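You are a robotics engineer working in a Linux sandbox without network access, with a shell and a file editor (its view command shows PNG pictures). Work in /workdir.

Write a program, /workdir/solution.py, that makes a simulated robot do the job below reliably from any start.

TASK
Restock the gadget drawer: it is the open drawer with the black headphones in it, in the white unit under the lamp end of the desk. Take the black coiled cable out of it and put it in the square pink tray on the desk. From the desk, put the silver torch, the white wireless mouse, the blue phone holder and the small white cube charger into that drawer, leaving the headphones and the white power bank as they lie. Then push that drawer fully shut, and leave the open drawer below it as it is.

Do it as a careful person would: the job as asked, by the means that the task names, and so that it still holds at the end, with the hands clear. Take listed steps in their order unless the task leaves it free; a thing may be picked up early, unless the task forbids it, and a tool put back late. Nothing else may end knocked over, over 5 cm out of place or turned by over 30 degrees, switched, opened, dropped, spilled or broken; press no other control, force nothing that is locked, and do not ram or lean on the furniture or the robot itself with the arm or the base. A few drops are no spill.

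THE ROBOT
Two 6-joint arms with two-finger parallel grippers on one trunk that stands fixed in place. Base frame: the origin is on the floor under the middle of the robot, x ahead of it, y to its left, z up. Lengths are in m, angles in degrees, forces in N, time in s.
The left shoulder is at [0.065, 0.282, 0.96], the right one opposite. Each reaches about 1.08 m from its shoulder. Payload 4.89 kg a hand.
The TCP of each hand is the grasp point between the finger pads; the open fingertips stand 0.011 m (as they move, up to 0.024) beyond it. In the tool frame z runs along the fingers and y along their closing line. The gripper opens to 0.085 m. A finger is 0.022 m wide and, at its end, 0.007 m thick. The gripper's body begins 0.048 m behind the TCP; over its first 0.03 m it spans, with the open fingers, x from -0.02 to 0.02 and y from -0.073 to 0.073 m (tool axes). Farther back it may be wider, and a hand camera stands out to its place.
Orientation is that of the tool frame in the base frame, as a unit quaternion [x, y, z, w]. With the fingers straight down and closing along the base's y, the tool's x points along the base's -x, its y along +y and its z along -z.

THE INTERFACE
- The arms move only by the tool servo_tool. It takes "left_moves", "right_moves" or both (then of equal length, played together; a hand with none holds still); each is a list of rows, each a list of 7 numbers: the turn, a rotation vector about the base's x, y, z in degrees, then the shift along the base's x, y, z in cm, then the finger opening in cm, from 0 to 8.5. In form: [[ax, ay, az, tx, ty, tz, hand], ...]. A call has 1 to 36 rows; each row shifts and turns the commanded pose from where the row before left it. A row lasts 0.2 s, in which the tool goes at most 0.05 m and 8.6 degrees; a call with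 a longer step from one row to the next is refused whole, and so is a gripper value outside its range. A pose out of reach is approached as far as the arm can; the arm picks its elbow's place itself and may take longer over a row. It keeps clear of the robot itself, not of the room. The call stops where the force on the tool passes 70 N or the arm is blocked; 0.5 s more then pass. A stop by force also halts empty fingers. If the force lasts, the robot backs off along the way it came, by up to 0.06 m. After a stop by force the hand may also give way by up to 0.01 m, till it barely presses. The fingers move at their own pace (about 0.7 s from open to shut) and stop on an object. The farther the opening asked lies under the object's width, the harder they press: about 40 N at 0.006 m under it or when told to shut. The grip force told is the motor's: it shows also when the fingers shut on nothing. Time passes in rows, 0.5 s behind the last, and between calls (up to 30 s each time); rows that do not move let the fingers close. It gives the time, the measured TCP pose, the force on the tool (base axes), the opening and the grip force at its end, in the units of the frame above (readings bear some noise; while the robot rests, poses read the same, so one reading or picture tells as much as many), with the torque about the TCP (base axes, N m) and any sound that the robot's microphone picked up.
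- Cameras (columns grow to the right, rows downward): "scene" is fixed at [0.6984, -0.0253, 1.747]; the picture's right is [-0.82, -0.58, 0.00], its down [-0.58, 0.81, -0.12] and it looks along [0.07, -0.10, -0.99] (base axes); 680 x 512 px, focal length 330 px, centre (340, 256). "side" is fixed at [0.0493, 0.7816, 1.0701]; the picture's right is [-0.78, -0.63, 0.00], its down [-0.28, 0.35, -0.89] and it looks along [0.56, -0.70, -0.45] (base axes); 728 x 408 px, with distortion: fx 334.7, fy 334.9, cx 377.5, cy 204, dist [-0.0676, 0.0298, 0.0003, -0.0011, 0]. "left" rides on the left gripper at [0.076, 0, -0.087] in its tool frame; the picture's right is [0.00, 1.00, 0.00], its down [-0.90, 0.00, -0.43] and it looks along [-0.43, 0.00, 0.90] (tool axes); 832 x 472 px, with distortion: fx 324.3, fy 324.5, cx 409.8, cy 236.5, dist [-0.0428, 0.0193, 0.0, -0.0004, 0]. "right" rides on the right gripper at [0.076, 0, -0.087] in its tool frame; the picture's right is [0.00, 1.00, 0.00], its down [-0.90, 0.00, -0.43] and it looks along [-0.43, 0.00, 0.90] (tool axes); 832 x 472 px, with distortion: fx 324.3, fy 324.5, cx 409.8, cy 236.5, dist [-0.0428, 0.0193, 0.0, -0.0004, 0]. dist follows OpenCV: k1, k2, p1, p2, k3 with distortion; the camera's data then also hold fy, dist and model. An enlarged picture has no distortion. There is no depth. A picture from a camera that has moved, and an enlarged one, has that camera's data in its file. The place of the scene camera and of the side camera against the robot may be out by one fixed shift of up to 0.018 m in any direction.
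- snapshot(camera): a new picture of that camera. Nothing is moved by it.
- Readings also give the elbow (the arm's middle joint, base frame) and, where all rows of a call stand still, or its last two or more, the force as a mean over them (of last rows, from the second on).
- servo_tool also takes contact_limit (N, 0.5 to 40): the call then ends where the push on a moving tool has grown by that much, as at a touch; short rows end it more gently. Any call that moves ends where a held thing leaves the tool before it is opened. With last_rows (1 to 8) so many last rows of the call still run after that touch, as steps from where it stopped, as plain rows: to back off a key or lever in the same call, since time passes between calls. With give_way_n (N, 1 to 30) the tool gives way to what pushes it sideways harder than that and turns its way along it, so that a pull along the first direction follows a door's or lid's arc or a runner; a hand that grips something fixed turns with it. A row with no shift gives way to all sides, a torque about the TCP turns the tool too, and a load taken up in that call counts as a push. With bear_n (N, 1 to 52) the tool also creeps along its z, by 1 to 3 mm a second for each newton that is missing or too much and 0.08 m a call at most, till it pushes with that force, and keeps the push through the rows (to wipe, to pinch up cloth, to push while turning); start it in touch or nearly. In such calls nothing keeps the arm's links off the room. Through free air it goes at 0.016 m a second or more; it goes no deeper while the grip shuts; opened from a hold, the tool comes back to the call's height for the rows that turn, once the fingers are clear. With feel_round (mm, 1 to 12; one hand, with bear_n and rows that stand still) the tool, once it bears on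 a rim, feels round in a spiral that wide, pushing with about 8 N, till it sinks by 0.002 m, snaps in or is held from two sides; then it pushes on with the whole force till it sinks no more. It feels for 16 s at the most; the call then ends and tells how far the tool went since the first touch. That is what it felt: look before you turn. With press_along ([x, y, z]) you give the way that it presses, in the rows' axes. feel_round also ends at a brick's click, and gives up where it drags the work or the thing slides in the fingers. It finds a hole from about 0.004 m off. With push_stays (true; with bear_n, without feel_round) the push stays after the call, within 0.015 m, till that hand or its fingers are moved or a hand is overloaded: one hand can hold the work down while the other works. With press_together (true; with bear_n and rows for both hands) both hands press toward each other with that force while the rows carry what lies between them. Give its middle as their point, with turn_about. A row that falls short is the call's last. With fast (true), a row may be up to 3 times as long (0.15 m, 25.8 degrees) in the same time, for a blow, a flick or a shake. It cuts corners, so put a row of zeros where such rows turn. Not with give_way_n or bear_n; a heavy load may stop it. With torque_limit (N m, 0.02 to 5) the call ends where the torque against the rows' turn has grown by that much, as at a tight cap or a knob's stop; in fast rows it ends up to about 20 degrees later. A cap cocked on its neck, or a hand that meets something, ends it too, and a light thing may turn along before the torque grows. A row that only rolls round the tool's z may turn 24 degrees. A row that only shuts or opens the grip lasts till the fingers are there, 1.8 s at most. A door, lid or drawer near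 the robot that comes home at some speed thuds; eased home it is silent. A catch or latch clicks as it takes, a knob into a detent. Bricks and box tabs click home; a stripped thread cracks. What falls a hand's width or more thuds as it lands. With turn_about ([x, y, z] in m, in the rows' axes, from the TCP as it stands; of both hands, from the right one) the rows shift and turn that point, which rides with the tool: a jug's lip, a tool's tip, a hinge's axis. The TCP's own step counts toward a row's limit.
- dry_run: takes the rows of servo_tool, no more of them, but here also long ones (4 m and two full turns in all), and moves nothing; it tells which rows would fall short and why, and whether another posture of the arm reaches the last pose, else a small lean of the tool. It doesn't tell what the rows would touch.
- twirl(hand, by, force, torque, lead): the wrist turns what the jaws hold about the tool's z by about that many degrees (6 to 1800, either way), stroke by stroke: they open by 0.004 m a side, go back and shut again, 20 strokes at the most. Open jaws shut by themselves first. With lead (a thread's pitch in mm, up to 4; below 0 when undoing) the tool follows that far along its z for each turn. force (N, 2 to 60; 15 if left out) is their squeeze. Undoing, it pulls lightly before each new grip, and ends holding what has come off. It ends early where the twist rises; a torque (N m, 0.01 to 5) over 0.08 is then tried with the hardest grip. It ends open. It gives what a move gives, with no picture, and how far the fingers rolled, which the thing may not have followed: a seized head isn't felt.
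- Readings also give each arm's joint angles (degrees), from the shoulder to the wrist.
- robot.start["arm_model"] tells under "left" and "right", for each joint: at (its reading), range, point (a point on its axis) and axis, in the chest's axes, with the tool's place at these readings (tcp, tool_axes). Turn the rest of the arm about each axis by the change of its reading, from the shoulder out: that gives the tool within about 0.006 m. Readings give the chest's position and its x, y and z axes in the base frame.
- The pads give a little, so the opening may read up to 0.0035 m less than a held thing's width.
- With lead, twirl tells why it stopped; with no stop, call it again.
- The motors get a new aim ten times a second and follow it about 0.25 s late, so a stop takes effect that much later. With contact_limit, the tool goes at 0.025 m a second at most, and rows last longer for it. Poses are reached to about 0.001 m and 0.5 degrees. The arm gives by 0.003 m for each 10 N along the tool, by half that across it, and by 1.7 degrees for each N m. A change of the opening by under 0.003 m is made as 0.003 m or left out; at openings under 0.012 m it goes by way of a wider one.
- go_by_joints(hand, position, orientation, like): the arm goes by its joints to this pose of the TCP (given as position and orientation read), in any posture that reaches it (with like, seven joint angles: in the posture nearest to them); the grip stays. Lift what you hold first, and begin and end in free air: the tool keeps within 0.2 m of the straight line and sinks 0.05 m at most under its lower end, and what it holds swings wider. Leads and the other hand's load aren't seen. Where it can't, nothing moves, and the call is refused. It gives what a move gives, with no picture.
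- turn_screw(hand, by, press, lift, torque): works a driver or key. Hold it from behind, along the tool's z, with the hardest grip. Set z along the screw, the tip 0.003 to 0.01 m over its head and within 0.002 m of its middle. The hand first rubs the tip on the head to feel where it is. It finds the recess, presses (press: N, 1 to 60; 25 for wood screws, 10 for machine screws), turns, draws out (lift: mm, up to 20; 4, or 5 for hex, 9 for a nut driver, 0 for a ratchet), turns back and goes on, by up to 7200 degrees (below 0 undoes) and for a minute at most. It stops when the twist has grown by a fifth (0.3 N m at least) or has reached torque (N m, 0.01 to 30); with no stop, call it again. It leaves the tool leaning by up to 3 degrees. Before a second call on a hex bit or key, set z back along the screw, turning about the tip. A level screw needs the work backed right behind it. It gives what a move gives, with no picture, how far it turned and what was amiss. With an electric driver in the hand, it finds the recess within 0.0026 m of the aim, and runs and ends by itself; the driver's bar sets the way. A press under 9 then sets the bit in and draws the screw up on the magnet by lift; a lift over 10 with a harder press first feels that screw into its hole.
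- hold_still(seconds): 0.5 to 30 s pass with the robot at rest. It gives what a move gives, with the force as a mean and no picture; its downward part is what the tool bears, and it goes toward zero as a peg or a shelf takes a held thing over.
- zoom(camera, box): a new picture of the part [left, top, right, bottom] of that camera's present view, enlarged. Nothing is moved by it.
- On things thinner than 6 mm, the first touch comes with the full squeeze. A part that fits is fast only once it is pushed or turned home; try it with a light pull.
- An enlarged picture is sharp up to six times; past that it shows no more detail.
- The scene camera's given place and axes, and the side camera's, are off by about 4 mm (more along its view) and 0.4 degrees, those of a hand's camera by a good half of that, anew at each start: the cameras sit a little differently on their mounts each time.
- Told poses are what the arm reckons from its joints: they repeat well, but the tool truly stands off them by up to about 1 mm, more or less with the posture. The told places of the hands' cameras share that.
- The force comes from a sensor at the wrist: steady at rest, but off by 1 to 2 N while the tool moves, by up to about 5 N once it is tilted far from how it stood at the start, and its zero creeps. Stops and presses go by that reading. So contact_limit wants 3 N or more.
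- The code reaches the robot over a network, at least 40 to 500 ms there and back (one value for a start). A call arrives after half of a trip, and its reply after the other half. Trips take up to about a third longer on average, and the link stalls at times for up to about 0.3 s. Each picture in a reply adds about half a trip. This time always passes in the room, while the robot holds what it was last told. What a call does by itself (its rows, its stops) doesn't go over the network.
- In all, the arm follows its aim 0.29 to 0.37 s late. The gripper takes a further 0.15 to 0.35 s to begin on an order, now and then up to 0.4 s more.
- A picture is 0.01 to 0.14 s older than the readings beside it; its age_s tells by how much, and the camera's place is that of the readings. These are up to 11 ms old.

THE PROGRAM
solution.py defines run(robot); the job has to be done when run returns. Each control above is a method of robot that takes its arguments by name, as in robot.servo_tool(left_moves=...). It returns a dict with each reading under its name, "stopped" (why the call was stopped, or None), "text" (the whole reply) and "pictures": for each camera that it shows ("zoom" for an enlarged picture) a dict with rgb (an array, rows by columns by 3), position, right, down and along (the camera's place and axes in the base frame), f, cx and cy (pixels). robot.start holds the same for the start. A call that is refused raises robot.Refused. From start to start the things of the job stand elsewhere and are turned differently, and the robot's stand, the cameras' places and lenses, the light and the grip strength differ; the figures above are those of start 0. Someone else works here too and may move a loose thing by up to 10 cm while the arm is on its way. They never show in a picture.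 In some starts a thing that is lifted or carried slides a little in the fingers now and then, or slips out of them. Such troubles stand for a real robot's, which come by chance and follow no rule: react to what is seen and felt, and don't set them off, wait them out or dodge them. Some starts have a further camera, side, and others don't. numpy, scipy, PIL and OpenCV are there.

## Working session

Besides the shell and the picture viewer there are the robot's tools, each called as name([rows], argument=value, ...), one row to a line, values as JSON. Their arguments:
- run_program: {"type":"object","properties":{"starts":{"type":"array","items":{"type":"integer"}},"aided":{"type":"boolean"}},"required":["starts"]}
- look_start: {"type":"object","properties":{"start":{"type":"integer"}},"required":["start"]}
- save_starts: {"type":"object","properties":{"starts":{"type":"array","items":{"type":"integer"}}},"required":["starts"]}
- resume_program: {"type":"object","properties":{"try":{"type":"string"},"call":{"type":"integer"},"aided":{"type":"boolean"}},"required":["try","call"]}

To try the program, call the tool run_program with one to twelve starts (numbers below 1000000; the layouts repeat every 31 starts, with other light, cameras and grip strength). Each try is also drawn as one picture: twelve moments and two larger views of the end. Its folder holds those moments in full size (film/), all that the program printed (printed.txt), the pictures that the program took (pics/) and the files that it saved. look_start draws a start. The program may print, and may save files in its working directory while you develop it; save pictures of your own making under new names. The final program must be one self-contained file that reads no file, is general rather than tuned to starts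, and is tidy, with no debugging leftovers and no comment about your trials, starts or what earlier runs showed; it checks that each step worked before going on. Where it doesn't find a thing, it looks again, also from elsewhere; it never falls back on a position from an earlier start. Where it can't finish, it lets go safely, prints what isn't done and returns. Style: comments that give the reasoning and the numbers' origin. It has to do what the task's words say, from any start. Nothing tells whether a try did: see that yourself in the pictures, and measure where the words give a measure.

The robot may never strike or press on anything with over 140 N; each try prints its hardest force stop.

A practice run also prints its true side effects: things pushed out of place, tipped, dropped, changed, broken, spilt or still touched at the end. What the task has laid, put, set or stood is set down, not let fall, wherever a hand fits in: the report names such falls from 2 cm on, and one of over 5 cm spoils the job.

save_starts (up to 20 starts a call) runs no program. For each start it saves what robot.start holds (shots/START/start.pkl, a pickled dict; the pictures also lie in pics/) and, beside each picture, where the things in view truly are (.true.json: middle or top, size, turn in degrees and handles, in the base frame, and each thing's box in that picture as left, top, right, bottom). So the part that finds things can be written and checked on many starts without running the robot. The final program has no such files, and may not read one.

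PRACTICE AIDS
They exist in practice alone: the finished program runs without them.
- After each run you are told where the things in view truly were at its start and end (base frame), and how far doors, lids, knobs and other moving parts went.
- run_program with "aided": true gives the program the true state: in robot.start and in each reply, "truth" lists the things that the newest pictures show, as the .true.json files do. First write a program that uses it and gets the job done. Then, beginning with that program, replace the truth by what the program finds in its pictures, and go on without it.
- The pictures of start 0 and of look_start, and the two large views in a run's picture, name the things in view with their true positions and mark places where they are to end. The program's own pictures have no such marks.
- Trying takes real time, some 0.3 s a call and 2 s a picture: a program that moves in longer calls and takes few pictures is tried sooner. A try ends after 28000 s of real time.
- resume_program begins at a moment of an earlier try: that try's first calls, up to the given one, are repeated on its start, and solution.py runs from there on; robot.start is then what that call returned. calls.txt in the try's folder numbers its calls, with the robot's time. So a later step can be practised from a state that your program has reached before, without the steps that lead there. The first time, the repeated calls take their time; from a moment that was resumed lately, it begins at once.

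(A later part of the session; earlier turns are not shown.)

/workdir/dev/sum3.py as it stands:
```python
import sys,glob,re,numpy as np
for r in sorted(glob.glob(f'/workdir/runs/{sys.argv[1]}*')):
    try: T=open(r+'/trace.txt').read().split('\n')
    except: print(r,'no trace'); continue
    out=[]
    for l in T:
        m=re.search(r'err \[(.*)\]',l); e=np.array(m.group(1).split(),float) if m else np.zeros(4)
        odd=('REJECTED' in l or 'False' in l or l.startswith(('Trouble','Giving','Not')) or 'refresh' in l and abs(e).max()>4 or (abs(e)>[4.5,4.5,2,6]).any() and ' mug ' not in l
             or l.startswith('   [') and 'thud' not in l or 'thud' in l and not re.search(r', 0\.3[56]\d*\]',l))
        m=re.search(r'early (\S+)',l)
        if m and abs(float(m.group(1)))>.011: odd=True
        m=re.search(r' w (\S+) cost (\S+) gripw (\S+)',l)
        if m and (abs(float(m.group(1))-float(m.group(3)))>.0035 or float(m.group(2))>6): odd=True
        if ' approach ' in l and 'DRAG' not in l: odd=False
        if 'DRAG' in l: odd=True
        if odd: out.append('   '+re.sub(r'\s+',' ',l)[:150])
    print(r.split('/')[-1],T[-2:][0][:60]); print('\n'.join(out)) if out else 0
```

run_program(starts=[93,88,10,78,30,98,99,100,101,102,103,104], aided=true)

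```text
start 93: the program ran to its end; ended at 419 s after 213 calls; force stops 0; side effects: none; picture: runs/026_start93/film.png
truly, at the start (base frame, m): coiled cable middle [0.413, 0.305, 0.294], turned -104.0 degrees; pink tray top [0.875, -0.07, 0.737], turned -90.0 degrees; torch middle [0.834, -0.46, 0.756], turned 18.0 degrees; inside of the left unit middle drawer top [0.625, 0.25, 0.287], turned -90.0 degrees; white wireless mouse middle [0.976, -0.226, 0.751], turned 101.0 degrees; blue phone holder middle [0.863, 0.039, 0.745], turned 4.0 degrees; small white charger middle [0.949, 0.114, 0.747], turned 153.0 degrees; left unit middle drawer middle [0.608, 0.25, 0.331], slid to 0.41 (shut 0.0, open 0.42); sticky notes middle [0.84, 0.33, 0.739], turned -82.0 degrees; lid middle [0.99, 0.36, 0.944], turned -90.0 degrees; pink tray middle [0.875, -0.07, 0.749], turned -90.0 degrees; water bottle middle [0.99, 0.36, 0.84], turned -90.0 degrees; marker pen middle [0.87, 0.19, 0.743], turned -20.0 degrees; wireless mouse scroll wheel middle [0.971, -0.2, 0.756], turned to 0.0 degrees (shut 0.0, open 360.0)
truly, at the end (base frame, m): coiled cable middle [0.867, -0.075, 0.745], turned 34.0 degrees; pink tray top [0.875, -0.07, 0.737], turned -90.0 degrees; torch middle [0.894, 0.316, 0.309], turned 0.0 degrees; white wireless mouse middle [1.011, 0.25, 0.304], turned 1.0 degrees; blue phone holder middle [0.893, 0.251, 0.298], turned -1.0 degrees; small white charger middle [0.999, 0.178, 0.3], turned -180.0 degrees; left unit middle drawer middle [1.018, 0.25, 0.331], slid to 0.0 (shut 0.0, open 0.42)
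truly, parts that move: left unit middle drawer slides from 0 (shut) to 420 (open) mm: 410 at the start, -0 to 410 on the way, 0 at the end; wireless mouse scroll wheel turns from 0 (shut) to 360 (open) degrees: 0 at the start, 0 to 0 on the way, 0 at the end; tester key slides from 0 (shut) to 2 (open) mm: -0 at the start, -0 to -0 on the way, -0 at the end; battery charger switch slides from 0 (shut) to 12 (open) mm: 0 at the start, 0 to 0 on the way, 0 at the end; left unit top drawer slides from 0 (shut) to 420 (open) mm: 0 at the start, 0 to 0 on the way, 0 at the end; left unit second drawer slides from 0 (shut) to 420 (open) mm: 401.3 at the start, 401.3 to 401.3 on the way, 401.3 at the end; waste bin bail turns from 0 (shut) to 120 (open) degrees: -0 at the start, -0 to -0 on the way, -0 at the end; left unit fourth drawer slides from 0 (shut) to 420 (open) mm: 0 at the start, 0 to 0 on the way, 0 at the end
Trouble: the blue phone holder is not where it was
The drawer is restocked and shut.

start 88: the program ran to its end; ended at 330 s after 166 calls; force stops 0; side effects: none; picture: runs/026_start88/film.png
truly, at the start (base frame, m): coiled cable middle [0.387, 0.228, 0.294], turned 166.0 degrees; pink tray top [0.825, -0.12, 0.737], turned -90.0 degrees; torch middle [0.831, -0.416, 0.756], turned -129.0 degrees; inside of the left unit middle drawer top [0.575, 0.2, 0.287], turned -90.0 degrees; white wireless mouse middle [0.765, -0.25, 0.751], turned -90.0 degrees; blue phone holder middle [0.919, 0.035, 0.745], turned 75.0 degrees; small white charger middle [0.708, 0.06, 0.747], turned 149.0 degrees; left unit middle drawer middle [0.558, 0.2, 0.331], slid to 0.41 (shut 0.0, open 0.42); lid middle [0.94, 0.31, 0.944], turned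 -90.0 degrees; wireless mouse scroll wheel middle [0.765, -0.277, 0.756], turned to 0.0 degrees (shut 0.0, open 360.0); sticky notes middle [0.79, 0.28, 0.739], turned -82.0 degrees; water bottle middle [0.94, 0.31, 0.84], turned -90.0 degrees; pink tray middle [0.825, -0.12, 0.749], turned -90.0 degrees; marker pen middle [0.82, 0.14, 0.743], turned -20.0 degrees
truly, at the end (base frame, m): coiled cable middle [0.817, -0.124, 0.745], turned -22.0 degrees; pink tray top [0.825, -0.12, 0.737], turned -90.0 degrees; torch middle [0.848, 0.265, 0.309], turned 179.0 degrees; white wireless mouse middle [0.958, 0.198, 0.304], turned -3.0 degrees; blue phone holder middle [0.837, 0.197, 0.298], turned -1.0 degrees; small white charger middle [0.946, 0.127, 0.3], turned 0.0 degrees; left unit middle drawer middle [0.968, 0.2, 0.331], slid to 0.0 (shut 0.0, open 0.42)
truly, parts that move: left unit middle drawer slides from 0 (shut) to 420 (open) mm: 410 at the start, -0 to 410 on the way, 0 at the end; wireless mouse scroll wheel turns from 0 (shut) to 360 (open) degrees: 0 at the start, 0 to 0 on the way, 0 at the end; tester key slides from 0 (shut) to 2 (open) mm: -0 at the start, -0 to -0 on the way, -0 at the end; battery charger switch slides from 0 (shut) to 12 (open) mm: 0 at the start, 0 to 0 on the way, 0 at the end; left unit second drawer slides from 0 (shut) to 420 (open) mm: 401.3 at the start, 401.3 to 401.3 on the way, 401.3 at the end; waste bin bail turns from 0 (shut) to 120 (open) degrees: -0 at the start, -0 to -0 on the way, -0 at the end; left unit top drawer slides from 0 (shut) to 420 (open) mm: 0 at the start, 0 to 0 on the way, 0 at the end; left unit fourth drawer slides from 0 (shut) to 420 (open) mm: 0 at the start, 0 to 0 on the way, 0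 at the end
The drawer is restocked and shut.

start 10: the program ran to its end; ended at 429 s after 188 calls; force stops 0; side effects: none; picture: runs/026_start10/film.png
truly, at the start (base frame, m): coiled cable middle [0.497, 0.336, 0.294], turned -113.0 degrees; pink tray top [0.875, -0.02, 0.737], turned -90.0 degrees; torch middle [0.875, -0.376, 0.756], turned 152.0 degrees; inside of the left unit middle drawer top [0.625, 0.3, 0.287], turned -90.0 degrees; white wireless mouse middle [0.782, -0.257, 0.751], turned 171.0 degrees; blue phone holder middle [0.889, 0.157, 0.745], turned -12.0 degrees; small white charger middle [0.764, -0.017, 0.747], turned -127.0 degrees; left unit middle drawer middle [0.608, 0.3, 0.331], slid to 0.41 (shut 0.0, open 0.42); wireless mouse scroll wheel middle [0.755, -0.253, 0.756], turned to 0.0 degrees (shut 0.0, open 360.0); sticky notes middle [0.84, 0.38, 0.739], turned -82.0 degrees; lid middle [0.99, 0.41, 0.944], turned -90.0 degrees
truly, at the end (base frame, m): coiled cable middle [0.878, -0.026, 0.745], turned 156.0 degrees; pink tray top [0.875, -0.02, 0.737], turned -90.0 degrees; torch middle [0.904, 0.365, 0.309], turned 179.0 degrees; white wireless mouse middle [1.002, 0.29, 0.304], turned 89.0 degrees; blue phone holder middle [0.912, 0.31, 0.298], turned -180.0 degrees; small white charger middle [1.011, 0.177, 0.3], turned 90.0 degrees; left unit middle drawer middle [1.018, 0.3, 0.331], slid to -0.0 (shut 0.0, open 0.42)
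truly, parts that move: left unit middle drawer slides from 0 (shut) to 420 (open) mm: 410 at the start, -0 to 410 on the way, -0 at the end; wireless mouse scroll wheel turns from 0 (shut) to 360 (open) degrees: 0 at the start, 0 to 0 on the way, 0 at the end; tester key slides from 0 (shut) to 2 (open) mm: -0 at the start, -0 to -0 on the way, -0 at the end; battery charger switch slides from 0 (shut) to 12 (open) mm: 0 at the start, 0 to 0 on the way, 0 at the end; left unit second drawer slides from 0 (shut) to 420 (open) mm: 401.3 at the start, 401.3 to 401.3 on the way, 401.3 at the end; lavalier microphone box lid turns from 0 (shut) to 170 (open) degrees: -0 at the start, -0 to -0 on the way, -0 at the end; waste bin bail turns from 0 (shut) to 120 (open) degrees: -0 at the start, -0 to -0 on the way, -0 at the end; left unit top drawer slides from 0 (shut) to 420 (open) mm: 0 at the start, 0 to 0 on the way, 0 at the end
The drawer is restocked and shut.

start 78: the program ran to its end; ended at 325 s after 162 calls; force stops 0; side effects: none; picture: runs/026_start78/film.png
truly, at the start (base frame, m): coiled cable middle [0.5, 0.339, 0.294], turned -38.0 degrees; pink tray top [0.875, -0.02, 0.737], turned -90.0 degrees; torch middle [0.941, -0.227, 0.756], turned -49.0 degrees; inside of the left unit middle drawer top [0.625, 0.3, 0.287], turned -90.0 degrees; white wireless mouse middle [0.791, -0.185, 0.751], turned -43.0 degrees; blue phone holder middle [0.761, 0.086, 0.745], turned 86.0 degrees; small white charger middle [0.837, 0.124, 0.747], turned -23.0 degrees; left unit middle drawer middle [0.608, 0.3, 0.331], slid to 0.41 (shut 0.0, open 0.42); lid middle [0.99, 0.41, 0.944], turned -90.0 degrees; sticky notes middle [0.84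, 0.38, 0.739], turned -82.0 degrees; marker pen middle [0.87, 0.24, 0.743], turned -20.0 degrees; water bottle middle [0.99, 0.41, 0.84], turned -90.0 degrees; wireless mouse scroll wheel middle [0.811, -0.204, 0.756], turned to 0.0 degrees (shut 0.0, open 360.0); pink tray middle [0.875, -0.02, 0.749], turned -90.0 degrees
truly, at the end (base frame, m): coiled cable middle [0.866, -0.017, 0.745], turned -34.0 degrees; pink tray top [0.875, -0.02, 0.737], turned -90.0 degrees; torch middle [0.926, 0.367, 0.309], turned 0.0 degrees; white wireless mouse middle [1.01, 0.289, 0.304], turned 0.0 degrees; blue phone holder middle [0.888, 0.307, 0.298], turned -179.0 degrees; small white charger middle [1.009, 0.194, 0.3], turned -90.0 degrees; left unit middle drawer middle [1.018, 0.3, 0.331], slid to 0.0 (shut 0.0, open 0.42)
truly, parts that move: left unit middle drawer slides from 0 (shut) to 420 (open) mm: 410 at the start, -0 to 410 on the way, 0 at the end; wireless mouse scroll wheel turns from 0 (shut) to 360 (open) degrees: 0 at the start, 0 to 0 on the way, 0 at the end; tester key slides from 0 (shut) to 2 (open) mm: -0 at the start, -0 to -0 on the way, -0 at the end; battery charger switch slides from 0 (shut) to 12 (open) mm: 0 at the start, 0 to 0 on the way, 0 at the end; left unit second drawer slides from 0 (shut) to 420 (open) mm: 401.3 at the start, 401.3 to 401.3 on the way, 401.3 at the end; waste bin bail turns from 0 (shut) to 120 (open) degrees: -0 at the start, -0 to -0 on the way, -0 at the end; left unit top drawer slides from 0 (shut) to 420 (open) mm: 0 at the start, 0 to 0 on the way, 0 at the end; left unit fourth drawer slides from 0 (shut) to 420 (open) mm: 0 at the start, 0 to 0 on the way, 0 at the end
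The drawer is restocked and shut.

start 30: the program ran to its end; ended at 402 s after 205 calls; force stops 0; side effects: none; picture: runs/026_start30/film.png
truly, at the start (base frame, m): coiled cable middle [0.549, 0.288, 0.294], turned 96.0 degrees; pink tray top [0.875, -0.07, 0.737], turned -90.0 degrees; torch middle [0.809, -0.371, 0.756], turned 172.0 degrees; inside of the left unit middle drawer top [0.625, 0.25, 0.287], turned -90.0 degrees; white wireless mouse middle [0.897, -0.264, 0.751], turned -140.0 degrees; blue phone holder middle [0.812, 0.045, 0.745], turned -64.0 degrees; small white charger middle [0.989, -0.151, 0.747], turned -149.0 degrees; left unit middle drawer middle [0.608, 0.25, 0.331], slid to 0.41 (shut 0.0, open 0.42); wireless mouse scroll wheel middle [0.876, -0.282, 0.756], turned to 0.0 degrees (shut 0.0, open 360.0); pink tray middle [0.875, -0.07, 0.749], turned -90.0 degrees; sticky notes middle [0.84, 0.33, 0.739], turned -82.0 degrees
truly, at the end (base frame, m): coiled cable middle [0.873, -0.069, 0.745], turned -32.0 degrees; pink tray top [0.875, -0.07, 0.737], turned -90.0 degrees; torch middle [0.9, 0.313, 0.309], turned 179.0 degrees; white wireless mouse middle [0.996, 0.248, 0.304], turned -180.0 degrees; blue phone holder middle [0.887, 0.254, 0.298], turned -90.0 degrees; left unit middle drawer middle [1.018, 0.25, 0.331], slid to -0.0 (shut 0.0, open 0.42)
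truly, parts that move: left unit middle drawer slides from 0 (shut) to 420 (open) mm: 410 at the start, -0 to 410 on the way, -0 at the end; wireless mouse scroll wheel turns from 0 (shut) to 360 (open) degrees: 0 at the start, 0 to 0 on the way, 0 at the end; tester key slides from 0 (shut) to 2 (open) mm: -0 at the start, -0 to -0 on the way, -0 at the end; battery charger switch slides from 0 (shut) to 12 (open) mm: 0 at the start, 0 to 0 on the way, 0 at the end; left unit second drawer slides from 0 (shut) to 420 (open) mm: 401.3 at the start, 401.3 to 401.3 on the way, 401.3 at the end; lavalier microphone box lid turns from 0 (shut) to 170 (open) degrees: -0 at the start, -0 to -0 on the way, -0 at the end; left unit fourth drawer slides from 0 (shut) to 420 (open) mm: 0 at the start, 0 to 0 on the way, 0 at the end; waste bin bail turns from 0 (shut) to 120 (open) degrees: -0 at the start, -0 to -0 on the way, -0 at the end
The drawer is restocked and shut.

start 98: the program ran to its end; ended at 391 s after 195 calls; force stops 0; side effects: none; picture: runs/026_start98/film.png
truly, at the start (base frame, m): coiled cable middle [0.418, 0.279, 0.294], turned 5.0 degrees; pink tray top [0.825, -0.12, 0.737], turned -90.0 degrees; torch middle [0.824, -0.438, 0.756], turned -38.0 degrees; inside of the left unit middle drawer top [0.575, 0.2, 0.287], turned -90.0 degrees; white wireless mouse middle [0.765, -0.25, 0.751], turned -90.0 degrees; blue phone holder middle [0.742, -0.004, 0.745], turned -151.0 degrees; small white charger middle [0.868, 0.003, 0.747], turned 166.0 degrees; left unit middle drawer middle [0.558, 0.2, 0.331], slid to 0.41 (shut 0.0, open 0.42); wireless mouse scroll wheel middle [0.765, -0.277, 0.756], turned to 0.0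 degrees (shut 0.0, open 360.0); sticky notes middle [0.79, 0.28, 0.739], turned -82.0 degrees; pink tray middle [0.825, -0.12, 0.749], turned -90.0 degrees; lid middle [0.94, 0.31, 0.944], turned -90.0 degrees; marker pen middle [0.82, 0.14, 0.743], turned -20.0 degrees; water bottle middle [0.94, 0.31, 0.84], turned -90.0 degrees
truly, at the end (base frame, m): coiled cable middle [0.831, -0.131, 0.745], turned -168.0 degrees; pink tray top [0.825, -0.12, 0.737], turned -90.0 degrees; torch middle [0.863, 0.269, 0.309], turned 0.0 degrees; white wireless mouse middle [0.945, 0.184, 0.304], turned -90.0 degrees; blue phone holder middle [0.836, 0.209, 0.298], turned -179.0 degrees; small white charger middle [0.956, 0.094, 0.3], turned -90.0 degrees; left unit middle drawer middle [0.968, 0.2, 0.331], slid to -0.0 (shut 0.0, open 0.42)
truly, parts that move: left unit middle drawer slides from 0 (shut) to 420 (open) mm: 410 at the start, -0 to 410 on the way, -0 at the end; wireless mouse scroll wheel turns from 0 (shut) to 360 (open) degrees: 0 at the start, 0 to 0 on the way, -0 at the end; tester key slides from 0 (shut) to 2 (open) mm: -0 at the start, -0 to -0 on the way, -0 at the end; battery charger switch slides from 0 (shut) to 12 (open) mm: 0 at the start, 0 to 0 on the way, 0 at the end; left unit second drawer slides from 0 (shut) to 420 (open) mm: 401.3 at the start, 401.3 to 401.3 on the way, 401.3 at the end; waste bin bail turns from 0 (shut) to 120 (open) degrees: -0 at the start, -0 to -0 on the way, -0 at the end; left unit top drawer slides from 0 (shut) to 420 (open) mm: 0 at the start, 0 to 0 on the way, 0 at the end; left unit fourth drawer slides from 0 (shut) to 420 (open) mm: 0 at the start, 0 to 0 on the way, 0 at the end
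The drawer is restocked and shut.

start 99: the program ran to its end; ended at 379 s after 178 calls; force stops 0; side effects: none; picture: runs/026_start99/film.png
truly, at the start (base frame, m): coiled cable middle [0.467, 0.357, 0.294], turned 42.0 degrees; pink tray top [0.825, -0.02, 0.737], turned -90.0 degrees; torch middle [0.934, -0.193, 0.756], turned -96.0 degrees; inside of the left unit middle drawer top [0.575, 0.3, 0.287], turned -90.0 degrees; white wireless mouse middle [0.765, -0.15, 0.751], turned -90.0 degrees; blue phone holder middle [0.78, 0.141, 0.745], turned 4.0 degrees; small white charger middle [0.956, 0.095, 0.747], turned -1.0 degrees; left unit middle drawer middle [0.558, 0.3, 0.331], slid to 0.41 (shut 0.0, open 0.42); lid middle [0.94, 0.41, 0.944], turned -90.0 degrees; sticky notes middle [0.79, 0.38, 0.739], turned -82.0 degrees; wireless mouse scroll wheel middle [0.765, -0.177, 0.756], turned to 0.0 degrees (shut 0.0, open 360.0); water bottle middle [0.94, 0.41, 0.84], turned -90.0 degrees; marker pen middle [0.82, 0.24, 0.743], turned -20.0 degrees; pink tray middle [0.825, -0.02, 0.749], turned -90.0 degrees; mug middle [1.0, 0.3, 0.781], turned 50.0 degrees
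truly, at the end (base frame, m): coiled cable middle [0.823, -0.019, 0.745], turned -38.0 degrees; pink tray top [0.825, -0.02, 0.737], turned -90.0 degrees; torch middle [0.847, 0.365, 0.309], turned 179.0 degrees; white wireless mouse middle [0.955, 0.302, 0.304], turned 0.0 degrees; blue phone holder middle [0.837, 0.3, 0.298], turned -91.0 degrees; small white charger middle [0.949, 0.23, 0.3], turned 1.0 degrees; left unit middle drawer middle [0.968, 0.3, 0.331], slid to 0.0 (shut 0.0, open 0.42)
truly, parts that move: left unit middle drawer slides from 0 (shut) to 420 (open) mm: 410 at the start, -0 to 410 on the way, 0 at the end; wireless mouse scroll wheel turns from 0 (shut) to 360 (open) degrees: 0 at the start, 0 to 0 on the way, -0 at the end; tester key slides from 0 (shut) to 2 (open) mm: -0 at the start, -0 to -0 on the way, -0 at the end; battery charger switch slides from 0 (shut) to 12 (open) mm: 0 at the start, 0 to 0 on the way, 0 at the end; left unit second drawer slides from 0 (shut) to 420 (open) mm: 401.3 at the start, 401.3 to 401.3 on the way, 401.3 at the end; left unit top drawer slides from 0 (shut) to 420 (open) mm: 0 at the start, 0 to 0 on the way, 0 at the end; left unit fourth drawer slides from 0 (shut) to 420 (open) mm: 0 at the start, 0 to 0 on the way, 0 at the end; left unit bottom drawer slides from 0 (shut) to 420 (open) mm: 0 at the start, 0 to 0 on the way, 0 at the end
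The drawer is restocked and shut.

start 100: the program ran to its end; ended at 442 s after 233 calls; force stops 0; side effects: none; picture: runs/026_start100/film.png
truly, at the start (base frame, m): coiled cable middle [0.462, 0.308, 0.294], turned -99.0 degrees; pink tray top [0.875, -0.07, 0.737], turned -90.0 degrees; torch middle [0.878, -0.368, 0.756], turned 140.0 degrees; inside of the left unit middle drawer top [0.625, 0.25, 0.287], turned -90.0 degrees; white wireless mouse middle [0.815, -0.2, 0.751], turned -90.0 degrees; blue phone holder middle [0.863, 0.093, 0.745], turned 109.0 degrees; small white charger middle [0.757, -0.024, 0.747], turned -23.0 degrees; left unit middle drawer middle [0.608, 0.25, 0.331], slid to 0.41 (shut 0.0, open 0.42); wireless mouse scroll wheel middle [0.815, -0.227, 0.756], turned to 0.0 degrees (shut 0.0, open 360.0); pink tray middle [0.875, -0.07, 0.749], turned -90.0 degrees; sticky notes middle [0.84, 0.33, 0.739], turned -82.0 degrees; marker pen middle [0.87, 0.19, 0.743], turned -20.0 degrees; lid middle [0.99, 0.36, 0.944], turned -90.0 degrees; water bottle middle [0.99, 0.36, 0.84], turned -90.0 degrees
truly, at the end (base frame, m): coiled cable middle [0.879, -0.064, 0.745], turned 155.0 degrees; pink tray top [0.876, -0.065, 0.737], turned -92.0 degrees; torch middle [0.902, 0.317, 0.309], turned 179.0 degrees; white wireless mouse middle [1.004, 0.261, 0.304], turned -94.0 degrees; blue phone holder middle [0.891, 0.255, 0.298], turned 90.0 degrees; small white charger middle [0.944, 0.257, 0.3], turned -179.0 degrees; left unit middle drawer middle [1.018, 0.25, 0.331], slid to 0.0 (shut 0.0, open 0.42)
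truly, parts that move: left unit middle drawer slides from 0 (shut) to 420 (open) mm: 410 at the start, -0 to 410 on the way, 0 at the end; wireless mouse scroll wheel turns from 0 (shut) to 360 (open) degrees: 0 at the start, 0 to 0 on the way, 0 at the end; tester key slides from 0 (shut) to 2 (open) mm: -0 at the start, -0 to -0 on the way, -0 at the end; battery charger switch slides from 0 (shut) to 12 (open) mm: 0 at the start, 0 to 0 on the way, 0 at the end; left unit second drawer slides from 0 (shut) to 420 (open) mm: 401.3 at the start, 401.3 to 401.3 on the way, 401.3 at the end; lavalier microphone box lid turns from 0 (shut) to 170 (open) degrees: -0 at the start, -0 to -0 on the way, -0 at the end; waste bin bail turns from 0 (shut) to 120 (open) degrees: -0 at the start, -0 to -0 on the way, -0 at the end; left unit top drawer slides from 0 (shut) to 420 (open) mm: 0 at the start, 0 to 0 on the way, 0 at the end
Trouble: the white wireless mouse slipped out of the fingers
The drawer is restocked and shut.

start 101: the program ran to its end; ended at 429 s after 184 calls; force stops 0; side effects: none; picture: runs/026_start101/film.png
truly, at the start (base frame, m): coiled cable middle [0.435, 0.343, 0.294], turned -29.0 degrees; pink tray top [0.825, -0.07, 0.737], turned -90.0 degrees; torch middle [0.757, -0.493, 0.756], turned 151.0 degrees; inside of the left unit middle drawer top [0.575, 0.25, 0.287], turned -90.0 degrees; white wireless mouse middle [0.881, -0.32, 0.751], turned 144.0 degrees; blue phone holder middle [0.788, 0.054, 0.745], turned 87.0 degrees; small white charger middle [0.858, 0.12, 0.747], turned 89.0 degrees; left unit middle drawer middle [0.558, 0.25, 0.331], slid to 0.41 (shut 0.0, open 0.42); sticky notes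 middle [0.79, 0.33, 0.739], turned -82.0 degrees; wireless mouse scroll wheel middle [0.859, -0.304, 0.756], turned to 0.0 degrees (shut 0.0, open 360.0); lid middle [0.94, 0.36, 0.944], turned -90.0 degrees; marker pen middle [0.82, 0.19, 0.743], turned -20.0 degrees; water bottle middle [0.94, 0.36, 0.84], turned -90.0 degrees; pink tray middle [0.825, -0.07, 0.749], turned -90.0 degrees
truly, at the end (base frame, m): coiled cable middle [0.83, -0.078, 0.745], turned -164.0 degrees; pink tray top [0.825, -0.07, 0.737], turned -90.0 degrees; torch middle [0.874, 0.317, 0.309], turned 180.0 degrees; white wireless mouse middle [0.958, 0.246, 0.304], turned -1.0 degrees; blue phone holder middle [0.839, 0.251, 0.298], turned -89.0 degrees; small white charger middle [0.96, 0.138, 0.3], turned -90.0 degrees; left unit middle drawer middle [0.968, 0.25, 0.331], slid to 0.0 (shut 0.0, open 0.42)
truly, parts that move: left unit middle drawer slides from 0 (shut) to 420 (open) mm: 410 at the start, -0 to 410 on the way, 0 at the end; wireless mouse scroll wheel turns from 0 (shut) to 360 (open) degrees: 0 at the start, 0 to 0 on the way, 0 at the end; tester key slides from 0 (shut) to 2 (open) mm: -0 at the start, -0 to -0 on the way, -0 at the end; battery charger switch slides from 0 (shut) to 12 (open) mm: 0 at the start, 0 to 0 on the way, 0 at the end; left unit second drawer slides from 0 (shut) to 420 (open) mm: 401.3 at the start, 401.3 to 401.3 on the way, 401.3 at the end; waste bin bail turns from 0 (shut) to 120 (open) degrees: -0 at the start, -0 to -0 on the way, -0 at the end; left unit top drawer slides from 0 (shut) to 420 (open) mm: 0 at the start, 0 to 0 on the way, 0 at the end; left unit fourth drawer slides from 0 (shut) to 420 (open) mm: 0 at the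 start, 0 to 0 on the way, 0 at the end
The drawer is restocked and shut.

start 102: the program ran to its end; ended at 414 s after 211 calls; force stops 0; side effects: none; picture: runs/026_start102/film.png
truly, at the start (base frame, m): coiled cable middle [0.491, 0.274, 0.294], turned -108.0 degrees; pink tray top [0.875, -0.12, 0.737], turned -90.0 degrees; torch middle [0.857, -0.478, 0.756], turned -118.0 degrees; inside of the left unit middle drawer top [0.625, 0.2, 0.287], turned -90.0 degrees; white wireless mouse middle [0.899, -0.316, 0.751], turned 34.0 degrees; blue phone holder middle [0.877, 0.06, 0.745], turned -178.0 degrees; small white charger middle [0.995, -0.148, 0.747], turned -105.0 degrees; left unit middle drawer middle [0.608, 0.2, 0.331], slid to 0.41 (shut 0.0, open 0.42); wireless mouse scroll wheel middle [0.921, -0.301, 0.756], turned to 0.0 degrees (shut 0.0, open 360.0); sticky notes middle [0.84, 0.28, 0.739], turned -82.0 degrees; pink tray middle [0.875, -0.12, 0.749], turned -90.0 degrees; lid middle [0.99, 0.31, 0.944], turned -90.0 degrees; marker pen middle [0.87, 0.14, 0.743], turned -20.0 degrees; water bottle middle [0.99, 0.31, 0.84], turned -90.0 degrees
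truly, at the end (base frame, m): coiled cable middle [0.879, -0.12, 0.745], turned 151.0 degrees; pink tray top [0.875, -0.12, 0.737], turned -90.0 degrees; torch middle [0.884, 0.265, 0.309], turned 0.0 degrees; white wireless mouse middle [1.001, 0.2, 0.304], turned 1.0 degrees; blue phone holder middle [0.879, 0.204, 0.298], turned -180.0 degrees; left unit middle drawer middle [1.018, 0.2, 0.331], slid to 0.0 (shut 0.0, open 0.42)
truly, parts that move: left unit middle drawer slides from 0 (shut) to 420 (open) mm: 410 at the start, -0 to 410 on the way, 0 at the end; wireless mouse scroll wheel turns from 0 (shut) to 360 (open) degrees: 0 at the start, 0 to 0 on the way, 0 at the end; tester key slides from 0 (shut) to 2 (open) mm: -0 at the start, -0 to -0 on the way, -0 at the end; battery charger switch slides from 0 (shut) to 12 (open) mm: 0 at the start, 0 to 0 on the way, 0 at the end; left unit second drawer slides from 0 (shut) to 420 (open) mm: 401.3 at the start, 401.3 to 401.3 on the way, 401.3 at the end; waste bin bail turns from 0 (shut) to 120 (open) degrees: -0 at the start, -0 to -0 on the way, -0 at the end; left unit top drawer slides from 0 (shut) to 420 (open) mm: 0 at the start, 0 to 0 on the way, 0 at the end; left unit fourth drawer slides from 0 (shut) to 420 (open) mm: 0 at the start, 0 to 0 on the way, 0 at the end
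The drawer is restocked and shut.

start 103: the program ran to its end; ended at 504 s after 225 calls; force stops 0; side effects: none; picture: runs/026_start103/film.png
truly, at the start (base frame, m): coiled cable middle [0.497, 0.336, 0.294], turned -113.0 degrees; pink tray top [0.875, -0.02, 0.737], turned -90.0 degrees; torch middle [0.875, -0.376, 0.756], turned 152.0 degrees; inside of the left unit middle drawer top [0.625, 0.3, 0.287], turned -90.0 degrees; white wireless mouse middle [0.782, -0.257, 0.751], turned 171.0 degrees; blue phone holder middle [0.889, 0.157, 0.745], turned -12.0 degrees; small white charger middle [0.764, -0.017, 0.747], turned -127.0 degrees; left unit middle drawer middle [0.608, 0.3, 0.331], slid to 0.41 (shut 0.0, open 0.42); wireless mouse scroll wheel middle [0.755, -0.253, 0.756], turned to 0.0 degrees (shut 0.0, open 360.0); pink tray middle [0.875, -0.02, 0.749], turned -90.0 degrees; sticky notes middle [0.84, 0.38, 0.739], turned -82.0 degrees; lid middle [0.99, 0.41, 0.944], turned -90.0 degrees; marker pen middle [0.87, 0.24, 0.743], turned -20.0 degrees; water bottle middle [0.99, 0.41, 0.84], turned -90.0 degrees
truly, at the end (base frame, m): coiled cable middle [0.88, -0.016, 0.745], turned 153.0 degrees; pink tray top [0.875, -0.02, 0.737], turned -90.0 degrees; torch middle [0.902, 0.365, 0.309], turned 180.0 degrees; white wireless mouse middle [0.998, 0.299, 0.304], turned -180.0 degrees; blue phone holder middle [0.894, 0.307, 0.298], turned 91.0 degrees; small white charger middle [1.001, 0.229, 0.3], turned -180.0 degrees; left unit middle drawer middle [1.018, 0.3, 0.331], slid to -0.0 (shut 0.0, open 0.42)
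truly, parts that move: left unit middle drawer slides from 0 (shut) to 420 (open) mm: 410 at the start, -0 to 410 on the way, -0 at the end; wireless mouse scroll wheel turns from 0 (shut) to 360 (open) degrees: 0 at the start, 0 to 0.1 on the way, 0.1 at the end; tester key slides from 0 (shut) to 2 (open) mm: -0 at the start, -0 to -0 on the way, -0 at the end; battery charger switch slides from 0 (shut) to 12 (open) mm: 0 at the start, 0 to 0 on the way, 0 at the end; left unit second drawer slides from 0 (shut) to 420 (open) mm: 401.3 at the start, 401.3 to 401.3 on the way, 401.3 at the end; lavalier microphone box lid turns from 0 (shut) to 170 (open) degrees: -0 at the start, -0 to -0 on the way, -0 at the end; waste bin bail turns from 0 (shut) to 120 (open) degrees: -0 at the start, -0 to -0 on the way, -0 at the end; left unit top drawer slides from 0 (shut) to 420 (open) mm: 0 at the start, 0 to 0 on the way, 0 at the end
Trouble: the white wireless mouse slipped out of the fingers
The drawer is restocked and shut.

start 104: the program ran to its end; ended at 432 s after 224 calls; force stops 0; side effects: none; picture: runs/026_start104/film.png
truly, at the start (base frame, m): coiled cable middle [0.423, 0.296, 0.294], turned -134.0 degrees; pink tray top [0.875, -0.07, 0.737], turned -90.0 degrees; torch middle [0.852, -0.404, 0.756], turned -64.0 degrees; inside of the left unit middle drawer top [0.625, 0.25, 0.287], turned -90.0 degrees; white wireless mouse middle [0.907, -0.248, 0.751], turned 160.0 degrees; blue phone holder middle [0.778, 0.097, 0.745], turned -159.0 degrees; small white charger middle [0.859, 0.112, 0.747], turned 48.0 degrees; left unit middle drawer middle [0.608, 0.25, 0.331], slid to 0.41 (shut 0.0, open 0.42); lid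 middle [0.99, 0.36, 0.944], turned -90.0 degrees; sticky notes middle [0.84, 0.33, 0.739], turned -82.0 degrees; wireless mouse scroll wheel middle [0.882, -0.239, 0.756], turned to 0.0 degrees (shut 0.0, open 360.0); water bottle middle [0.99, 0.36, 0.84], turned -90.0 degrees; marker pen middle [0.87, 0.19, 0.743], turned -20.0 degrees; pink tray middle [0.875, -0.07, 0.749], turned -90.0 degrees
truly, at the end (base frame, m): coiled cable middle [0.867, -0.07, 0.745], turned -31.0 degrees; pink tray top [0.875, -0.07, 0.737], turned -90.0 degrees; torch middle [0.888, 0.318, 0.309], turned -1.0 degrees; white wireless mouse middle [1.0, 0.25, 0.304], turned 0.0 degrees; blue phone holder middle [0.887, 0.257, 0.298], turned -89.0 degrees; small white charger middle [0.998, 0.177, 0.3], turned 0.0 degrees; left unit middle drawer middle [1.018, 0.25, 0.331], slid to -0.0 (shut 0.0, open 0.42)
truly, parts that move: left unit middle drawer slides from 0 (shut) to 420 (open) mm: 410 at the start, -0 to 410 on the way, -0 at the end; wireless mouse scroll wheel turns from 0 (shut) to 360 (open) degrees: 0 at the start, 0 to 0 on the way, -0 at the end; tester key slides from 0 (shut) to 2 (open) mm: -0 at the start, -0 to -0 on the way, -0 at the end; battery charger switch slides from 0 (shut) to 12 (open) mm: 0 at the start, 0 to 0 on the way, 0 at the end; left unit second drawer slides from 0 (shut) to 420 (open) mm: 401.3 at the start, 401.3 to 401.3 on the way, 401.3 at the end; waste bin bail turns from 0 (shut) to 120 (open) degrees: -0 at the start, -0 to -0 on the way, -0 at the end; left unit top drawer slides from 0 (shut) to 420 (open) mm: 0 at the start, 0 to 0 on the way, 0 at the end; left unit fourth drawer slides from 0 (shut) to 420 (open) mm: 0 at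 the start, 0 to 0 on the way, 0 at the end
Trouble: the white wireless mouse slipped out of the fingers
The drawer is restocked and shut.
```

```bash
cd /workdir; python3 dev/sum3.py 026; grep -h "confirm charger" runs/026_start30/trace.txt runs/026_start102/trace.txt; sed -n 1,200p runs/026_start100/trace.txt | grep -n -A22 "take mouse" | head -60
```

```text
026_start10 The drawer is restocked and shut.
    note survey bottle [0.988 0.404 0.734 8.594] 0.91 ok err [-2.2 -6.3 0. -0.4]
    note update holder [ 0.906 0.146 0.734 34.229] 0.24 REJECTED err [ 17.2 -11.4 0. 46.2]
    release holder [0.489 0.311 0.287 0.229] early 0.0156
    note update charger [ 0.806 0.099 0.734 319.943] 0.53 ok err [-11.9 9.2 0. 179.9]
026_start100 The drawer is restocked and shut.
    [101] t=188.7 left at [0.7986, -0.1142, 0.8153] F [0.4, -0.5, 0.2] w 0.0472 | stopped in row 5 (left hand): the held thing left the tool; the command
   Trouble: the white wireless mouse slipped out of the fingers
    note survey mouse [ 0.817 -0.182 0.734 273.32 ] 0.47 REJECTED err [ 6. 2.5 0. -6.7]
    note inspect mouse [ 0.816 -0.188 0.734 273.286] 0.58 ok err [ 5. -3. 0. -6.7]
    note update mouse [ 0.812 -0.192 0.734 278.4 ] 0.43 ok err [ 1.5 -6.5 0. -1.6]
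   [132] t=236.0 still_there mouse False
    note update mouse [ 0.811 -0.196 0.734 286.188] 0.37 ok err [ -0.5 -11. 0. 6.2]
    release charger [ 0.815 0.04 0.734 120. ] early 0.0121
   [195] t=355.1 still_there charger False
026_start101 The drawer is restocked and shut.
026_start102 The drawer is restocked and shut.
    note survey bottle [0.986 0.305 0.734 0.716] 0.93 ok err [-3.5 -5.4 0. -0.3]
   [157] t=302.9 take charger right stance [ 0.985 -0.148 0.763] [-16. 35. 7.] open 0.069 w 0.045 cost 7.7 gripw 0.0459
   [173] t=328.7 still_there charger False
026_start103 The drawer is restocked and shut.
   [96] t=208.6 still_there mouse False
    [110] t=237.1 right at [0.8254, -0.2931, 0.7847] F [0.1, 0.1, 0.7] w 0.0473 | stopped in row 4 (right hand): the held thing left the tool; the comman
   Trouble: the white wireless mouse slipped out of the fingers
026_start104 The drawer is restocked and shut.
   [39] t=64.9 still_there cable False
    [112] t=204.8 right at [0.869, -0.2305, 0.7972] F [0.4, 0.2, -0.9] w 0.0468 | stopped in row 10 (right hand): the held thing left the tool; the comma
   Trouble: the white wireless mouse slipped out of the fingers
026_start30 The drawer is restocked and shut.
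    note survey tray [ 0.872 -0.07 0.734 0.289] 0.44 REJECTED err [-2.9 -0.4 0. 0.3]
    note survey bottle [0.985 0.354 0.734 9.311] 0.90 ok err [-4.5 -5.9 0. 0.3]
   [160] t=300.3 take charger right stance [ 0.98 -0.157 0.761] [32. 14. -0.] open 0.039 w 0.028 cost 7.2 gripw 0.0284
    note update charger [ 0.815 0.037 0.734 141.28 ] 0.43 REJECTED err [-1. -0.4 0. 0.3]
026_start78 The drawer is restocked and shut.
026_start88 The drawer is restocked and shut.
    note survey bottle [0.936 0.305 0.734 1.432] 0.95 ok err [-3.6 -5.5 0. 0.4]
    note survey torch [ 0.829 -0.417 0.734 231.484] 0.46 REJECTED err [-1.9 -0.5 0. 0.5]
026_start93 The drawer is restocked and shut.
    note survey power bank [0.436 0.168 0.287 2.577] 0.31 REJECTED err [-33.5 -2. 0. -0.4]
    note update torch [ 0.788 0.078 0.734 79.984] 0.45 REJECTED err [ 0.2 -0.7 0. -0. ]
    note update holder [ 0.883 0.034 0.734 49.091] 0.27 REJECTED err [20.4 -5.4 0. 45.1]
   Trouble: the blue phone holder is not where it was
    note update holder [ 0.868 0.046 0.734 94.466] 0.41 REJECTED err [ 4.8 6.6 0. -89.5]
    note update charger [ 0.878 0.178 0.734 161.878] 0.32 REJECTED err [-70.7 64.1 0. 8.9]
    note confirm charger [ 0.581 0.178 0.287 180. ] 0.22 REJECTED err [6. 0. 0. 0.]
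026_start98 The drawer is restocked and shut.
    note survey charger [ 0.868 0.005 0.734 165.121] 0.49 REJECTED err [ 0. 1.5 0. -0.9]
   [81] t=147.3 still_there torch False
   [93] t=164.0 take torch left stance [0.822 0.082 0.761] [ 1. -7. -0.] open 0.047 w 0.03 cost 10.8 gripw 0.0295
026_start99 The drawer is restocked and shut.
    note survey torch [ 0.93 -0.194 0.734 267.553] 0.40 REJECTED err [-4. -1.5 0. 3.6]
    note survey charger [ 0.955 0.094 0.734 -1.081] 0.46 REJECTED err [-1.5 -0.5 0. -0.1]
   [138] t=279.6 approach charger left stance [0.957 0.095 0.783] [-1. 14. 0.] open 0.012 w 0.012 cost 12.5 gripw 0.012 DRAG [-0.025 0.025]
      note confirm charger [  0.816   0.036   0.734 141.091] 0.83 ok err [ 0.  -1.4  0.   0.1]
      note confirm charger [  0.569   0.177   0.287 180.01 ] 0.66 ok err [-2.5  0.   0.   0. ]
      note confirm charger [  0.819  -0.003   0.734 315.686] 0.67 ok err [ 2.   1.6  0.  -2.3]
      note confirm charger [0.572 0.127 0.287 1.091] 0.75 ok err [0.  0.  0.  0.1]
33:[99] t=187.0 take mouse left stance [ 0.813 -0.192  0.763] [-91.  14.   7.] open 0.084 w 0.06 cost 4.0 gripw 0.0589
34-   [101] t=188.7 left at [0.7986, -0.1142, 0.8153] F [0.4, -0.5, 0.2] w 0.0472 | stopped in row 5 (left hand): the held thing left the tool; the commanded pose is now the measu []
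35-Trouble: the white wireless mouse slipped out of the fingers
36-      note survey mouse [  0.817  -0.182   0.734 273.32 ] 0.47 REJECTED err [ 6.   2.5  0.  -6.7]
37-      note inspect mouse [  0.816  -0.188   0.734 273.286] 0.58 ok err [ 5.  -3.   0.  -6.7]
38-      note update mouse [  0.812  -0.192   0.734 278.4  ] 0.43 ok err [ 1.5 -6.5  0.  -1.6]
39-[132] t=236.0 still_there mouse False
40-      note update mouse [  0.811  -0.196   0.734 286.188] 0.37 ok err [ -0.5 -11.    0.    6.2]
41-[138] t=241.7 still_there mouse True
42-[138] t=241.7 approach mouse left stance [ 0.808 -0.189  0.758] [286.  21.   0.] open 0.084 w 0.06 cost 0.7 gripw 0.0851
43:[141] t=248.8 take mouse left stance [ 0.809 -0.189  0.758] [-74.  21.  -0.] open 0.084 w 0.06 cost 0.7 gripw 0.0605
44-      release mouse [  0.578   0.245   0.287 270.   ] early -0.0022
45-      note confirm mouse [  0.578   0.263   0.287 268.456] 0.74 ok err [-1.   1.5  0.   0.5]
46-      note update holder [  0.862   0.094   0.734 108.755] 0.83 ok err [-0.5  1.5  0.  -0.2]
47-[156] t=278.2 still_there holder True
48-[156] t=278.2 approach holder left stance [0.861 0.098 0.76 ] [289.  14.   0.] open 0.070 w 0.046 cost 0.3 gripw 0.07
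49-[159] t=285.6 take holder left stance [0.861 0.097 0.759] [-71.  14.   0.] open 0.070 w 0.046 cost 0.3 gripw 0.0461
50-      release holder [ 0.464  0.257  0.287 90.   ] early 0.0033
51-      note confirm holder [ 0.463  0.257  0.287 90.929] 0.74 ok err [-1.   1.5  0.   0.9]
52-      note update charger [  0.757  -0.024   0.734 336.728] 0.84 ok err [ 0.   0.5  0.  -0.3]
53-[176] t=319.1 still_there charger True
54-[176] t=319.1 approach charger right stance [ 0.764 -0.026  0.76 ] [337.   0.   0.] open 0.052 w 0.028 cost 0.1 gripw 0.052
55-[179] t=325.8 take charger right stance [ 0.764 -0.026  0.761] [-23.  -0.   0.] open 0.052 w 0.028 cost 0.1 gripw 0.0281
56-      release charger [  0.815   0.04    0.734 120.   ] early 0.0121
57-      note confirm charger [  0.813   0.042   0.734 120.   ] 0.95 ok err [-1.  1.  0.  0.]
58-      note update charger [  0.814   0.042   0.734 120.171] 0.84 ok err [-0.5  1.   0.   0.2]
59-[195] t=355.1 still_there charger False
60-      note update charger [  0.888   0.097   0.734 122.902] 0.76 ok err [-1.5  1.   0.   0.9]
61-      note update charger [  0.889   0.098   0.734 123.414] 0.92 ok err [-1.   1.5  0.   1.4]
62-[204] t=363.5 still_there charger True
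63-[204] t=363.5 approach charger left stance [0.885 0.104 0.76 ] [303.   0.   0.] open 0.052 w 0.028 cost 0.1 gripw 0.052
64-[207] t=370.1 take charger left stance [0.885 0.104 0.761] [-56.  -0.   0.] open 0.052 w 0.028 cost 0.1 gripw 0.0284
65-      release charger [  0.518   0.257   0.287 180.   ] early 0.0003
```

```bash
cd /workdir; grep -A16 "update charger" runs/026_start99/trace.txt | head -30; echo; grep -B8 -A4 "early 0.0156" runs/026_start10/trace.txt; grep -B12 -A3 "cost 10.8" runs/026_start98/trace.txt | tail -22
```

```text
      note update charger [ 0.956  0.095  0.734 -1.081] 0.90 ok err [-0.5  0.   0.  -0.1]
[138] t=279.6 still_there charger True
[138] t=279.6 approach charger left stance [0.957 0.095 0.783] [-1. 14.  0.] open 0.012 w 0.012 cost 12.5 gripw 0.012 DRAG [-0.025  0.025]
      note update charger [ 0.935  0.119  0.734 -1.081] 0.92 ok err [-0.3 -0.3  0.  -0.1]
[144] t=291.7 drag 
      note update charger [ 0.935  0.119  0.734 -1.081] 0.90 ok err [-0.3 -0.3  0.  -0.1]
[149] t=296.8 still_there charger True
[149] t=296.8 approach charger left stance [0.939 0.119 0.762] [-1. 14.  0.] open 0.052 w 0.028 cost 0.3 gripw 0.0524
[152] t=304.2 take charger left stance [0.938 0.119 0.762] [-1. 14. -0.] open 0.052 w 0.028 cost 0.3 gripw 0.028
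      release charger [0.527 0.229 0.287 0.   ] early 0.0085
      note confirm charger [0.526 0.23  0.287 0.   ] 0.75 ok err [-1.5  0.   0.  -1. ]
      note confirm cable [  0.822  -0.019   0.738 321.943] 0.73 ok err [-1.5 -0.   0.  -0.1]
   [174] t=369.2 left at [0.6754, 0.3006, 0.3593] F [-0.8, -0.3, -0.4] w 0.0 | stopped in row 35 (left hand): the force on the tool changed by as much as was asked; the comma ['heard: thud']
[176] t=372.7 drawer_gap 0.0010000000000000182
[176] t=372.7 shut_drawer 
The drawer is restocked and shut.

[96] t=203.8 approach mouse left stance [ 0.78  -0.258  0.758] [351.  28.   0.] open 0.084 w 0.06 cost 1.8 gripw 0.0852
[99] t=212.1 take mouse left stance [ 0.78  -0.258  0.759] [-9. 28.  0.] open 0.084 w 0.06 cost 1.8 gripw 0.0579
      release mouse [ 0.579  0.293  0.287 90.229] early 0.011
      note confirm mouse [ 0.579  0.289  0.287 90.744] 0.61 ok err [ 0.  -0.5  0.   1.7]
      note update holder [ 0.906  0.146  0.734 34.229] 0.24 REJECTED err [ 17.2 -11.4   0.   46.2]
[114] t=245.9 still_there holder True
[114] t=245.9 approach holder left stance [0.889 0.158 0.758] [258.  14.   0.] open 0.083 w 0.059 cost 0.9 gripw 0.0852
[117] t=253.6 take holder left stance [0.889 0.159 0.759] [-102.   14.   -0.] open 0.083 w 0.059 cost 0.9 gripw 0.0591
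      release holder [0.489 0.311 0.287 0.229] early 0.0156
      note confirm holder [0.489 0.309 0.287 1.158] 0.80 ok err [ 0.5 -0.9  0.   1.2]
      note update charger [  0.763  -0.019   0.734 233.855] 0.68 ok err [-1.5 -1.6  0.   0.9]
[139] t=300.4 still_there charger True
[139] t=300.4 approach charger right stance [ 0.755 -0.029  0.762] [414.  21.   0.] open 0.045 w 0.028 cost 3.7 gripw 0.0453
      note confirm cable [  0.83   -0.131   0.738 192.411] 0.51 ok err [-1.   0.   0.   0.4]
      note update torch [  0.823  -0.44    0.734 322.684] 0.87 ok err [-1.  -1.5  0.   0.7]
[62] t=110.6 still_there torch True
[62] t=110.6 approach torch right stance [ 0.823 -0.44   0.76 ] [323.   0.   0.] open 0.054 w 0.03 cost 0.0 gripw 0.054
[65] t=118.5 take torch right stance [ 0.823 -0.44   0.76 ] [-38.  -0.   0.] open 0.054 w 0.03 cost 0.0 gripw 0.0295
      release torch [0.787 0.064 0.734 0.   ] early 0.0003
      note confirm torch [0.787 0.064 0.734 0.   ] 0.99 ok err [ 0.5 -1.5  0.   1. ]
      note update torch [ 0.786  0.066  0.734 -0.99 ] 0.83 ok err [-0.  1.  0.  0.]
[81] t=147.3 still_there torch False
      note update torch [0.857 0.082 0.734 1.906] 0.66 ok err [0.  0.5 0.  0.9]
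      note update torch [0.857 0.082 0.734 1.32 ] 0.85 ok err [0.  0.5 0.  0.3]
[90] t=156.2 still_there torch True
[90] t=156.2 approach torch left stance [0.823 0.082 0.761] [ 1. -7.  0.] open 0.047 w 0.03 cost 10.8 gripw 0.0472
[93] t=164.0 take torch left stance [0.822 0.082 0.761] [ 1. -7. -0.] open 0.047 w 0.03 cost 10.8 gripw 0.0295
      release torch [0.445 0.268 0.287 0.   ] early 0.0001
      note confirm torch [0.445 0.27  0.287 0.   ] 0.94 ok err [-1.   0.5  0.   0. ]
      note update mouse [  0.765  -0.25    0.734 270.198] 0.68 ok err [0.  0.5 0.  0.2]
```

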